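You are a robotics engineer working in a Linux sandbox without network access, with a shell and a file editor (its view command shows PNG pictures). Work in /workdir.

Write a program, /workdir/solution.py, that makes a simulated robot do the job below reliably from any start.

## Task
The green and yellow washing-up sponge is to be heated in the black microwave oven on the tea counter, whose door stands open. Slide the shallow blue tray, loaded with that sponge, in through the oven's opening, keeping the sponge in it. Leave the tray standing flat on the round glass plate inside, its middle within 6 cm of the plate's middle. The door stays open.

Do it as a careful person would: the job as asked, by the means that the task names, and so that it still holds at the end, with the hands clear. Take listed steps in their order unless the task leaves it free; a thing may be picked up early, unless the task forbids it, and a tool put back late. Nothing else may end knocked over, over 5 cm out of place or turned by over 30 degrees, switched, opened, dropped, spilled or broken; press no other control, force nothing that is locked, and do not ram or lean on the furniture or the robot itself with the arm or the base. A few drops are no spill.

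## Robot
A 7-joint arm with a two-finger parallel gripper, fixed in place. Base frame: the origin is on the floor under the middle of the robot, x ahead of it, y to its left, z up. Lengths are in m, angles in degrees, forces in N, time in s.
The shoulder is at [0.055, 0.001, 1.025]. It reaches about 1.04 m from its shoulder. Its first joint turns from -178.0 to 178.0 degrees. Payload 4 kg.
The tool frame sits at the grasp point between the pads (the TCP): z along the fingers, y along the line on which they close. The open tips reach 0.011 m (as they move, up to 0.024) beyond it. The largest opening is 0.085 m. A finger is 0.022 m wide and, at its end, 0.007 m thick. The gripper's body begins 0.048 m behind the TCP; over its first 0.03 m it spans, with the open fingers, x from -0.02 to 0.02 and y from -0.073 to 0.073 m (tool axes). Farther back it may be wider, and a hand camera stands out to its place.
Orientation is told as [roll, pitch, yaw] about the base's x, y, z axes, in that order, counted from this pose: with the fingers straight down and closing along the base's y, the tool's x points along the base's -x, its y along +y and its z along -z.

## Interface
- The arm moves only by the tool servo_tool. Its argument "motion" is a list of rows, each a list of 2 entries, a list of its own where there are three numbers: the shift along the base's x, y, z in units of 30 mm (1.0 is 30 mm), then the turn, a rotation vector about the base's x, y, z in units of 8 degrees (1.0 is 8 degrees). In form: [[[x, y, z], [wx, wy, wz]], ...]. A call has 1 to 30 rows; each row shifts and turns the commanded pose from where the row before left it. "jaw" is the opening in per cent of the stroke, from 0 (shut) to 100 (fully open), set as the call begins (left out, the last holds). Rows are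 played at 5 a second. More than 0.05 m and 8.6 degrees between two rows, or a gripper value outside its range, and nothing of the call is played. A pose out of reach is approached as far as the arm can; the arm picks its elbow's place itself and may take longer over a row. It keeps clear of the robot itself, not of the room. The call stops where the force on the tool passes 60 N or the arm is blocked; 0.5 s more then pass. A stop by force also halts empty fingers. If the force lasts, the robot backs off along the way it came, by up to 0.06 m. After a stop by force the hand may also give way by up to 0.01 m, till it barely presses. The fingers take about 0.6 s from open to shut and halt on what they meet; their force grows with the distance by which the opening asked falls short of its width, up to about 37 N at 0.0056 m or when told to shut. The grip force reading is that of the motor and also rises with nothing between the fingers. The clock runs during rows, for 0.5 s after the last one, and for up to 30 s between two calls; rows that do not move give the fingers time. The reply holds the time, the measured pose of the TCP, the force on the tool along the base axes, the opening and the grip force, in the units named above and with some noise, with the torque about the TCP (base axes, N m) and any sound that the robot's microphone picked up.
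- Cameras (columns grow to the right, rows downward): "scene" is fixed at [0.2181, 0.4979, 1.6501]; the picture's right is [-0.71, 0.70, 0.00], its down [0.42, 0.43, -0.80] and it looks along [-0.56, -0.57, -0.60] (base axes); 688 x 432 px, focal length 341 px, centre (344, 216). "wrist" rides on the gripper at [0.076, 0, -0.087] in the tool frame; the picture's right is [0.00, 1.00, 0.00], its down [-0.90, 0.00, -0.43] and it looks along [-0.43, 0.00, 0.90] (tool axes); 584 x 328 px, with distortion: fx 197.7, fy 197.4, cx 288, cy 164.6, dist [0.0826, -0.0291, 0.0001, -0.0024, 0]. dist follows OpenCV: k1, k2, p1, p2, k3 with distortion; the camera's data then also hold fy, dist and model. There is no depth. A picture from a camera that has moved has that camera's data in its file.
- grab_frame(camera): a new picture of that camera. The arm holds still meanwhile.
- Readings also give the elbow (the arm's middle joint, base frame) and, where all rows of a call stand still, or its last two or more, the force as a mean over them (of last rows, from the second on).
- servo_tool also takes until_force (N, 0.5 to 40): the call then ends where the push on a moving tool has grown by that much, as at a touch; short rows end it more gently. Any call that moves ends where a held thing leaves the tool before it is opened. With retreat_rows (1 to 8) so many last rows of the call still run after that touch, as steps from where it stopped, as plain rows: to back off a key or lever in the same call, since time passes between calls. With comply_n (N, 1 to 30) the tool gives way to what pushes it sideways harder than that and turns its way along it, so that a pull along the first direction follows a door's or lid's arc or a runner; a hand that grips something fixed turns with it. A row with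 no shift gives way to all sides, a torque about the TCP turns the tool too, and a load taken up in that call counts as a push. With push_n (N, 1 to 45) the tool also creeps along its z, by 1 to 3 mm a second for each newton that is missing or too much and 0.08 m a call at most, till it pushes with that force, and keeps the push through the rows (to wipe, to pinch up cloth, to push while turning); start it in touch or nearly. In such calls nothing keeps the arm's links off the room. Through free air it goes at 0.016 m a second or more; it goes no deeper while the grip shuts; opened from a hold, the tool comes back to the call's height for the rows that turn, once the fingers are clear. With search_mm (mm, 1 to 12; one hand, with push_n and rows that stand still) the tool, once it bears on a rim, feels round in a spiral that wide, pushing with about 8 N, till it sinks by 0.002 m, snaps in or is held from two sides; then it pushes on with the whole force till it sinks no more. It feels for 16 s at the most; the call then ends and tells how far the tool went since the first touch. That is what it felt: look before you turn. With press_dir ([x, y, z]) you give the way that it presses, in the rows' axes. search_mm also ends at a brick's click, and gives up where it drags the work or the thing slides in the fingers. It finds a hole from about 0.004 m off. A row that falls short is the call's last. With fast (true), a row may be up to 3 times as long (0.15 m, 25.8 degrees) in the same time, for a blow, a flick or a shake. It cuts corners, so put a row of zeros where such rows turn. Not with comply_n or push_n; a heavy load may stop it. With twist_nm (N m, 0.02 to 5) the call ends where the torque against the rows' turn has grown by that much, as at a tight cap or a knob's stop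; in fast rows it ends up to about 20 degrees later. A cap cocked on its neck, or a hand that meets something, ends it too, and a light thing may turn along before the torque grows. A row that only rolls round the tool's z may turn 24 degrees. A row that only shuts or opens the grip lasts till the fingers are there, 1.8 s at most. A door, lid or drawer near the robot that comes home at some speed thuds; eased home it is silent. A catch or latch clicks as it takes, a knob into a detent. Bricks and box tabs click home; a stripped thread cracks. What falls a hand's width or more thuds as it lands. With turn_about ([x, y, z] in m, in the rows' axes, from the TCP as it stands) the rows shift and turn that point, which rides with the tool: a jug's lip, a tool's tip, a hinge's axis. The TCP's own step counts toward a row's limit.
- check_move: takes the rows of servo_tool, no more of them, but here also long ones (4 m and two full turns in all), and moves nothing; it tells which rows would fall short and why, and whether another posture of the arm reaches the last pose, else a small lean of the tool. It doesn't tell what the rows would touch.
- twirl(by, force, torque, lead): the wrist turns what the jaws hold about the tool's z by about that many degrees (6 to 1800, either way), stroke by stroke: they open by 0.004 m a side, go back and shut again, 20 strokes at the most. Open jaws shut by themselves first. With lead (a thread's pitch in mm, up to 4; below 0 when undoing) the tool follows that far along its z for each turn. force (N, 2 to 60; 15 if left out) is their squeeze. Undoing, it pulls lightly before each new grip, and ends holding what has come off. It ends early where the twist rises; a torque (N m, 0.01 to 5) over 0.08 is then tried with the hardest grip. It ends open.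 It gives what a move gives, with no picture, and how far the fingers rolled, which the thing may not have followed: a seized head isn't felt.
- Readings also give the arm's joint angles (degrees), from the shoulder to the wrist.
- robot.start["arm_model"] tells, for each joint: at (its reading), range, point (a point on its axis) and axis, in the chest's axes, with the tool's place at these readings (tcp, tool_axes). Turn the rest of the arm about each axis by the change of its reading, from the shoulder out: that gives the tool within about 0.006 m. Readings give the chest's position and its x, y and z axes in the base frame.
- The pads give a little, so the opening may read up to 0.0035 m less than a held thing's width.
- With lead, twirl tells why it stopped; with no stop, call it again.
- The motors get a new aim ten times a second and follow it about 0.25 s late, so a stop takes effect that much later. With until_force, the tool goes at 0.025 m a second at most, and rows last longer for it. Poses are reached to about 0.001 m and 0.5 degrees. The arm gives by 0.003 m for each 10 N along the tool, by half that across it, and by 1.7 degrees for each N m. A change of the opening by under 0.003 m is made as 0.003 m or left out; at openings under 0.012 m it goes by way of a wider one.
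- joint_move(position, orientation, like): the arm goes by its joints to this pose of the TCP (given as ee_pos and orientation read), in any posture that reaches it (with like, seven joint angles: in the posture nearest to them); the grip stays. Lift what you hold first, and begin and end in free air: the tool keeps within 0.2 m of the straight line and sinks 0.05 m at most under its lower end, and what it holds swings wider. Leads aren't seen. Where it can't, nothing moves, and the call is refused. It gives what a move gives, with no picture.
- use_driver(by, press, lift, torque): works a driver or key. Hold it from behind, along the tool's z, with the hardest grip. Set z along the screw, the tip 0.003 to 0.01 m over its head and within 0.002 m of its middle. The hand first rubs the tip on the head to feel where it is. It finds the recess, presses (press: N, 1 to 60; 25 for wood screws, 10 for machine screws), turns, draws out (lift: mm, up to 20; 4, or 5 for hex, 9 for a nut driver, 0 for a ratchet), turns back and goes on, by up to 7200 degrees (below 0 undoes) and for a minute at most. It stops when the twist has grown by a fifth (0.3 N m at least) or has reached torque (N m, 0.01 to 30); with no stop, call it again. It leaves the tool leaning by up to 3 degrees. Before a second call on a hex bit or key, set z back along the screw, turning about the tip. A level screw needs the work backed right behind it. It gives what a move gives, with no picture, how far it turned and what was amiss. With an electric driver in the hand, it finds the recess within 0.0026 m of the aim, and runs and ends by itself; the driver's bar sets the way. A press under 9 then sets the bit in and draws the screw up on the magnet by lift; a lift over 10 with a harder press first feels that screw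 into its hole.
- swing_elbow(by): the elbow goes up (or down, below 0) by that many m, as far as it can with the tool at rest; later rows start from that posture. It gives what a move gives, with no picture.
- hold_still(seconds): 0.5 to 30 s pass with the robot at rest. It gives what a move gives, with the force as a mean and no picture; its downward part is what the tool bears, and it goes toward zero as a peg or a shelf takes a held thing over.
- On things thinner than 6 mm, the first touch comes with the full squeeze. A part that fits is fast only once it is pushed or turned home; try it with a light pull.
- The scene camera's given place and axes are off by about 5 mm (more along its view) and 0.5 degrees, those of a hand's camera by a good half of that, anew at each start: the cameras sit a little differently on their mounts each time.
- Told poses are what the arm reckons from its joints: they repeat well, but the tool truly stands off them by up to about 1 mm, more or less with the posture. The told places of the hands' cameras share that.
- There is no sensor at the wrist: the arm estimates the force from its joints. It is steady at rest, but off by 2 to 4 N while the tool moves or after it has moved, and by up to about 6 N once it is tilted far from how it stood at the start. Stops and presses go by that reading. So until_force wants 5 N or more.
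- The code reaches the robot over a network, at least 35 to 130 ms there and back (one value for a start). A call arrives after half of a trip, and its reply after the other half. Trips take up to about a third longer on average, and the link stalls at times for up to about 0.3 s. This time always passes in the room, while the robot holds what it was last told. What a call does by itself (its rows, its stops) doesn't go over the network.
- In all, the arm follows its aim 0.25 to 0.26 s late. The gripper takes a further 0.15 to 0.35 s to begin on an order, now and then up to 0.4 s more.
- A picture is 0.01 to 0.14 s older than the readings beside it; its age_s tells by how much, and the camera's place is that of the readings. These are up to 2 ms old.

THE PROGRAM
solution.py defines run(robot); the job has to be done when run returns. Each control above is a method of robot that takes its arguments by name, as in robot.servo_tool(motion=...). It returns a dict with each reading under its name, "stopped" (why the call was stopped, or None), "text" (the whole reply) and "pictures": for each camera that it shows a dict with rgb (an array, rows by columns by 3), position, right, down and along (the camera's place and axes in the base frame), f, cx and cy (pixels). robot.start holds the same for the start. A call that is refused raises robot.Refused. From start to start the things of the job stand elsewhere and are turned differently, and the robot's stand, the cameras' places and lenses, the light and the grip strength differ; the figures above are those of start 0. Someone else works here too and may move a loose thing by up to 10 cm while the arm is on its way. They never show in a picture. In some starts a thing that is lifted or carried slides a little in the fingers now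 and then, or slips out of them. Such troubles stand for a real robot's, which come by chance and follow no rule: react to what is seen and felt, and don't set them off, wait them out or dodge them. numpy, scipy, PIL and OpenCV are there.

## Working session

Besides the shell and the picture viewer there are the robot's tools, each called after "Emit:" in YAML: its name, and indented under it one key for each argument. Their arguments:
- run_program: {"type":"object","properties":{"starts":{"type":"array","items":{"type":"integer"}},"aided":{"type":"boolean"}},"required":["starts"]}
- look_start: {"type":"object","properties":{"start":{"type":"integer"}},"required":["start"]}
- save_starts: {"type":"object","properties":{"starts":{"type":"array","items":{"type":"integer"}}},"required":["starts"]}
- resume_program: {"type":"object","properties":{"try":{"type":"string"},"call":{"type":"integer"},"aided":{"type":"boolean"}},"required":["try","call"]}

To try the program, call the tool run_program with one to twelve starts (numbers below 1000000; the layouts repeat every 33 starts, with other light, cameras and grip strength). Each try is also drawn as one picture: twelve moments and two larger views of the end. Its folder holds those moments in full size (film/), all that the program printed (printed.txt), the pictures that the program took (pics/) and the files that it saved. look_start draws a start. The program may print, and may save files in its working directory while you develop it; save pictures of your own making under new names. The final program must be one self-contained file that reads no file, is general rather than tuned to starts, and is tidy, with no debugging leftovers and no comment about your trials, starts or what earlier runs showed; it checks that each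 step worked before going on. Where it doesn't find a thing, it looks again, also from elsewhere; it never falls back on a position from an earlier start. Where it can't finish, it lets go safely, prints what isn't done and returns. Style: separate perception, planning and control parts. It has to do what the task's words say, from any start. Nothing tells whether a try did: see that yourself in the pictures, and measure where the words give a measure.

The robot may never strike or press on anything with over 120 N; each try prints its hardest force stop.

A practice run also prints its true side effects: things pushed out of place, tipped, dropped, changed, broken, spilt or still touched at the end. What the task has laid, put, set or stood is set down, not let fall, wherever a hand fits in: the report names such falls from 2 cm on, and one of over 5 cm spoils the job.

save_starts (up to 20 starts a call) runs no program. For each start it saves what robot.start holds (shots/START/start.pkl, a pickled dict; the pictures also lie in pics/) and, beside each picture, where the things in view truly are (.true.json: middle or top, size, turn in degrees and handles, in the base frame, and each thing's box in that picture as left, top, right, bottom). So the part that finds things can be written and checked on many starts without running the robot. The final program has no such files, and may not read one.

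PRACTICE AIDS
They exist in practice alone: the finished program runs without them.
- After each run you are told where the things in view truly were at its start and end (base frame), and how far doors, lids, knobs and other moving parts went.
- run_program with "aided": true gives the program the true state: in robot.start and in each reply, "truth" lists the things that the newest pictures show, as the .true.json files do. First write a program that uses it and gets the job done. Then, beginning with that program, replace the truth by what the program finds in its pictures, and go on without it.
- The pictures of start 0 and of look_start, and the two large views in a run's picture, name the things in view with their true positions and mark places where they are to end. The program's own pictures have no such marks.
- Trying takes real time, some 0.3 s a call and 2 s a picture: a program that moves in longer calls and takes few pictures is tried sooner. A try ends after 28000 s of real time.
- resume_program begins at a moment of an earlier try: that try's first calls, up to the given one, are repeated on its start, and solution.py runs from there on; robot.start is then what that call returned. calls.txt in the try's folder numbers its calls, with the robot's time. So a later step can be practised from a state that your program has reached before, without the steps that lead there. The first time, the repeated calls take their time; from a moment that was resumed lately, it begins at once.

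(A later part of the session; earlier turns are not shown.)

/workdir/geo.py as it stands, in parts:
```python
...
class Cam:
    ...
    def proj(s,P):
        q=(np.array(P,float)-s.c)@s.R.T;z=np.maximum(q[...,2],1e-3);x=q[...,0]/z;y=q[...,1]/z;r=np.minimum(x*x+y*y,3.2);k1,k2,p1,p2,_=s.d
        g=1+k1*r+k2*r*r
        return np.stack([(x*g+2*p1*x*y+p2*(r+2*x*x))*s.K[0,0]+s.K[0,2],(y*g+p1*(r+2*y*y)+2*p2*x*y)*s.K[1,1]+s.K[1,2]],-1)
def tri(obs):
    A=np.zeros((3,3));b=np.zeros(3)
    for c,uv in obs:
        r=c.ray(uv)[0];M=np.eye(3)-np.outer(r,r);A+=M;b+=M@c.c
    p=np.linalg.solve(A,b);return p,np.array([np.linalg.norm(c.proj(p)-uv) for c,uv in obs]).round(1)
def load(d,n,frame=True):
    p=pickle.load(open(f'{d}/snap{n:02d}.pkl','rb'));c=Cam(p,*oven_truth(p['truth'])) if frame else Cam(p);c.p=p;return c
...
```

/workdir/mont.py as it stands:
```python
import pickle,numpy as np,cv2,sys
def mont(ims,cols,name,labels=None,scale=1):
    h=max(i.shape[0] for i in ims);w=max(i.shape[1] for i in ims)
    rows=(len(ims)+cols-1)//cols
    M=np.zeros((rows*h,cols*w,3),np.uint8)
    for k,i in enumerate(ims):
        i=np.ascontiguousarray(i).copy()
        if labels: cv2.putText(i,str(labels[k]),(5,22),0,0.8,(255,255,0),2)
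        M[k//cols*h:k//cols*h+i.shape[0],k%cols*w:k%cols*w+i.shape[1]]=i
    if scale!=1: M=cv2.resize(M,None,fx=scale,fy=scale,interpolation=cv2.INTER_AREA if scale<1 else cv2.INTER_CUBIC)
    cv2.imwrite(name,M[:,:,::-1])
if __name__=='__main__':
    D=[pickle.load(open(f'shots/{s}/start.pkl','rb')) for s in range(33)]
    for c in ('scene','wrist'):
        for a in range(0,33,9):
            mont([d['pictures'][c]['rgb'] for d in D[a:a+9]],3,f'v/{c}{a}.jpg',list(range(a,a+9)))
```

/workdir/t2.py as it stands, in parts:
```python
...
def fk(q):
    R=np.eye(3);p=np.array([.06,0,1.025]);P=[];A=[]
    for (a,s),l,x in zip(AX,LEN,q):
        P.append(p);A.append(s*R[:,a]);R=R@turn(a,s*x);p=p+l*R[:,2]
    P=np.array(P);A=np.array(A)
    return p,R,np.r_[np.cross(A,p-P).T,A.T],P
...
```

```bash
cd /workdir; grep -v "every row" runs/006_start0/printed.txt | sed -E 's/F \[.*0\)//; s/ t [0-9.]+ \[[^]]*\]//' | cut -c1-260
```

```text
  #1 servo 7 q [-101, 13, 3, 56, -1, 112, -76]   
  #2 joint 0 q [-88, -5, 2, 75, 0, 60, 0]   
like [-90, -5, 0, 75, 0, 60, 0]
  #3 joint 0 q [59, 55, -1, 60, 2, 50, -1]   
like [60, 55, 0, 60, 0, 50, 0]
  #5 servo 6 q [64, 55, -2, 60, 3, 50, -2]   
  #7 servo 6 q [69, 55, -3, 60, 4, 50, -2]   
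  #9 servo 6 q [73, 55, -4, 60, 5, 50, -3]   
  #11 servo 6 q [78, 55, -5, 60, 6, 50, -3]   
  #13 servo 6 q [82, 55, -6, 60, 6, 50, -4]   
  #15 servo 6 q [88, 55, -6, 60, 6, 50, -3]   
  #17 servo 6 q [92, 55, -6, 60, 7, 50, -4]   
  #19 servo 6 q [97, 55, -7, 60, 8, 50, -4]   
  #21 servo 6 q [101, 55, -8, 60, 9, 50, -5]   
  #23 servo 6 q [106, 55, -9, 60, 10, 50, -6]   
  #25 servo 6 q [110, 56, -12, 59, 13, 51, -8]   
  #27 servo 6 q [109, 58, -25, 60, 27, 53, -15]   
  #29 servo 6 q [109, 61, -40, 59, 43, 57, -23]   
  #31 servo 6 q [108, 68, -62, 59, 65, 66, -31]   
  #32 joint 0 q [60, 55, -1, 60, 1, 50, 0]   
like [60, 55, 0, 60, 0, 50, 0]
  #33 joint 0 q [60, 25, 1, 110, 1, -25, -1]   
like [60, 25, 0, 110, 0, -25, 0]
  #35 servo 6 q [65, 25, 0, 110, -1, -25, 1]   
  #37 servo 6 q [69, 25, -2, 110, -2, -25, 2]   
  #39 servo 6 q [73, 25, -3, 110, -3, -25, 4]   
  #41 servo 6 q [77, 25, -4, 110, -4, -25, 5]   
  #43 servo 6 q [81, 25, -6, 110, -6, -25, 7]   
  #45 servo 6 q [85, 25, -7, 110, -6, -25, 8]   
  #47 servo 6 q [89, 25, -9, 110, -7, -25, 10]   
  #49 servo 6 q [92, 26, -11, 110, -7, -26, 10]   
  #51 servo 6 q [94, 26, -15, 110, -11, -26, 15]   
  #53 servo 6 q [92, 27, -25, 110, -17, -27, 24]   
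  #55 servo 6 q [92, 29, -32, 109, -23, -28, 32]   
  #57 servo 6 q [92, 31, -40, 109, -28, -30, 41]   
  #59 servo 6 q [92, 34, -48, 109, -33, -33, 49]   
  #61 servo 6 q [94, 36, -54, 109, -36, -35, 54]   
  #62 joint 0 q [59, 25, -1, 110, 0, -25, 0]   
like [60, 25, 0, 110, 0, -25, 0]
  #63 joint 0 q [50, 0, 0, 65, -1, 60, 0]   
like [50, 0, 0, 65, 0, 60, 0]
  #65 servo 5 q [52, 0, -3, 65, 0, 60, 0]   
  #67 servo 5 q [54, 0, -6, 65, 0, 60, 0]   
  #69 servo 5 q [18, 2, -50, 64, 3, 60, -1]   
  #71 servo 5 q [2, 5, -75, 63, 11, 60, -5]   
  #73 servo 5 q [4, 8, -84, 64, 17, 61, -9]   
  #75 servo 5 q [10, 10, -89, 63, 24, 62, -14]   
  #77 servo 5 q [15, 14, -95, 64, 32, 64, -18]   
  #79 servo 5 q [22, 17, -99, 64, 40, 67, -22]   
  #81 servo 5 q [30, 20, -103, 63, 47, 70, -26]   
  #83 servo 5 q [39, 25, -109, 64, 56, 74, -30]   
  #85 servo 5 q [53, 33, -121, 64, 75, 86, -36]   
  #87 servo 5 q [64, 38, -128, 64, 86, 94, -38]   
  #89 servo 5 q [70, 38, -128, 64, 86, 94, -38]   
  #91 servo 5 q [74, 38, -127, 64, 85, 94, -38]   
  #92 joint 0 q [38, 0, -12, 64, 0, 60, 0]   
like [50, 0, 0, 65, 0, 60, 0]
refused [30, 40, 30, 110, -70, -70, 30] it found no way there; nothing moved
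  #93 joint 0 q [32, 40, -27, 109, -70, -68, 30]   
like [30, 40, -30, 110, -70, -70, 30]
  #94 joint 0 q [28, 8, 47, 111, -69, -72, 31]   
like [30, 10, 50, 110, -70, -70, 30]
  #95 joint 0 q [32, 10, 2, 110, 70, 69, 30]   
like [30, 10, 0, 110, 70, 70, 30]
```

```bash
cd /workdir; ls runs/006_start0/film; grep -E "#(23|25|27|31|61) " runs/006_start0/printed.txt | cut -c1-140
```

```text
00_0s.png
01_14s.png
02_25s.png
03_36s.png
04_52s.png
05_63s.png
06_74s.png
07_85s.png
08_97s.png
09_109s.png
10_126s.png
11_141s.png
  #23 servo 6 t 32.6 [-0.1825, 0.666, 0.8342] q [106, 55, -9, 60, 10, 50, -6] F [0.3, -1.0, 0.8] w 0.0853 0.0 ([0.285, -0.459, 0.915], -88.0
  #25 servo 6 t 34.4 [-0.2401, 0.6425, 0.834] q [110, 56, -12, 59, 13, 51, -8] F [-0.6, -1.1, 0.6] w 0.0853 0.1 ([0.285, -0.459, 0.915], -88
  #27 servo 6 t 36.3 [-0.2937, 0.614, 0.8343] q [109, 58, -25, 60, 27, 53, -15] F [-0.2, -0.1, 0.7] w 0.0853 0.0 ([0.285, -0.459, 0.915], -8
  #31 servo 6 t 41.0 [-0.3956, 0.5425, 0.8345] q [108, 68, -62, 59, 65, 66, -31] F [-0.6, -0.3, 1.1] w 0.0853 0.0 ([0.285, -0.459, 0.915], -
  #61 servo 6 t 75.8 [-0.3842, 0.528, 1.0781] q [94, 36, -54, 109, -36, -35, 54] F [-0.1, 0.0, 1.5] w 0.0853 0.1 ([0.285, -0.459, 0.915], -8
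```

View /workdir/runs/006_start0/film.png

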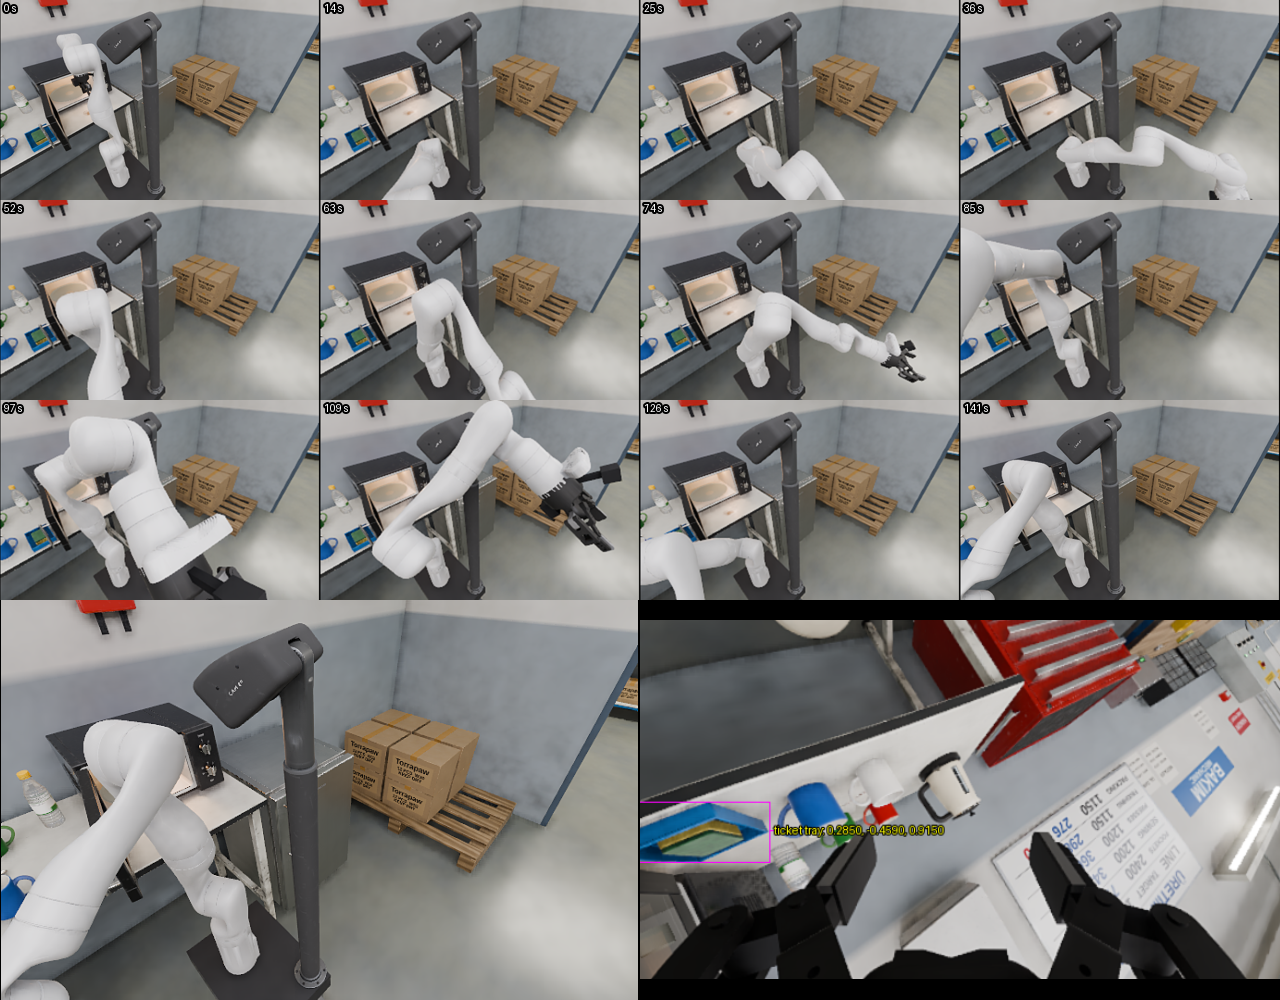

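```bash
cd /workdir; cat > g5.py <<'E'
from geo import *
from t2 import fk
S={s:Cam(pickle.load(open(f'shots/{s}/start.pkl','rb'))['pictures']['scene']) for s in range(33)}
W={s:Cam(pickle.load(open(f'shots/{s}/start.pkl','rb'))['pictures']['wrist']) for s in range(33)}
print('foot',tri([(S[0],(336,405)),(S[2],(1739-1376,320)),(S[3],(391,758-432)),(S[6],(366,1129-864)),(S[15],(1095-688,761-432)),(S[13],(1748-1376,740-432)),(W[0],(550,88)),(W[1],(1114-584,48)),(S[5],(1738-1376,585-432))]))
print('collar',tri([(S[0],(324,180)),(S[1],(1058-688,208)),(S[4],(1946-1376,205)),(S[26],(432,568-432)),(S[15],(1180-688,556-432)),(S[9],(1122-688,1069-864)),(S[2],(1761-1376,120))]))
print('top',tri([(S[0],(322,50)),(S[1],(1060-688,103)),(S[4],(1962-1376,103)),(S[26],(460,450-432)),(S[9],(1142-688,965-864)),(S[31],(655,1105-864))]))
for q in ([110,56,-12,59,13,51,-8],[109,58,-25,60,27,53,-15],[109,61,-40,59,43,57,-23],[108,68,-62,59,65,66,-31],[94,26,-15,110,-11,-26,15],[92,29,-32,109,-23,-28,32],[92,34,-48,109,-33,-33,49],[94,36,-54,109,0,0,0],[18,2,-50,64,3,60,-1],[10,10,-89,63,24,62,-14],[39,25,-109,64,56,74,-30],[64,38,-128,64,86,94,-38]):
    P=fk(q)[3];print(P[3].round(3).tolist(),P[5].round(3).tolist())
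E
python3 g5.py
```

```text
foot (array([-0.1,  0.2,  0.7]), array([5.4, 0.9, 3.3, 2.2, 4.8, 5.9, 1.7, 0.8, 3. ]))
collar (array([-0. ,  0.2,  1.4]), array([ 4.4,  1.3,  3.9,  4.9, 12.7,  1.1,  5. ]))
top (array([-0.1,  0.2,  1.6]), array([ 7.9, 12.1,  2.2, 10.2,  6.5,  5.6]))
[-0.059, 0.328, 1.26] [-0.208, 0.573, 1.132]
[-0.056, 0.337, 1.248] [-0.251, 0.55, 1.122]
[-0.06, 0.348, 1.229] [-0.302, 0.52, 1.127]
[-0.061, 0.371, 1.183] [-0.348, 0.485, 1.126]
[0.047, 0.184, 1.403] [-0.044, 0.387, 1.182]
[0.053, 0.204, 1.393] [-0.11, 0.369, 1.181]
[0.052, 0.235, 1.374] [-0.173, 0.335, 1.178]
[0.043, 0.247, 1.365] [-0.203, 0.311, 1.18]
[0.074, 0.005, 1.446] [0.184, 0.268, 1.577]
[0.132, 0.013, 1.439] [0.112, 0.294, 1.579]
[0.198, 0.112, 1.406] [0.011, 0.304, 1.57]
[0.174, 0.233, 1.357] [-0.049, 0.283, 1.572]
```

```bash
cd /workdir; sed -i 's/^S={/np.set_printoptions(precision=3);S={/' g5.py; python3 g5.py | head -3; cat > g6.py <<'E'
from geo import *
from mont import mont
S={s:Cam(pickle.load(open(f'shots/{s}/start.pkl','rb'))['pictures']['scene']) for s in range(33)}
ims=[]
for s in (0,13,4,9,26,15):
    c=S[s];im=np.ascontiguousarray(c.rgb).copy()
    B=[(np.array([-.055,.16,z]),.031) for z in np.arange(.8,1.6,.1)]
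    for q,r in B:
        z=(q-c.c)@c.R[2];uv=c.proj(q)
        if z>.05: cv2.circle(im,tuple(int(x*8) for x in uv),int(8*r/z*c.K[0,0]),(0,255,0),1,cv2.LINE_AA,3)
    import itertools
    C=np.array(list(itertools.product((-.08,.055),(.07,.25),(1.48,1.59))))
    for a,b in itertools.combinations(C,2):
        if (a!=b).sum()==1: cv2.line(im,tuple(c.proj(a).astype(int).tolist()),tuple(c.proj(b).astype(int).tolist()),(255,0,0))
    ims.append(im)
mont(ims,3,'v/a.jpg',scale=.75)
E
python3 g6.py
```

```text
foot (array([-0.059,  0.179,  0.729]), array([5.4, 0.9, 3.3, 2.2, 4.8, 5.9, 1.7, 0.8, 3. ]))
collar (array([-0.048,  0.186,  1.411]), array([ 4.4,  1.3,  3.9,  4.9, 12.7,  1.1,  5. ]))
top (array([-0.064,  0.17 ,  1.573]), array([ 7.9, 12.1,  2.2, 10.2,  6.5,  5.6]))
```

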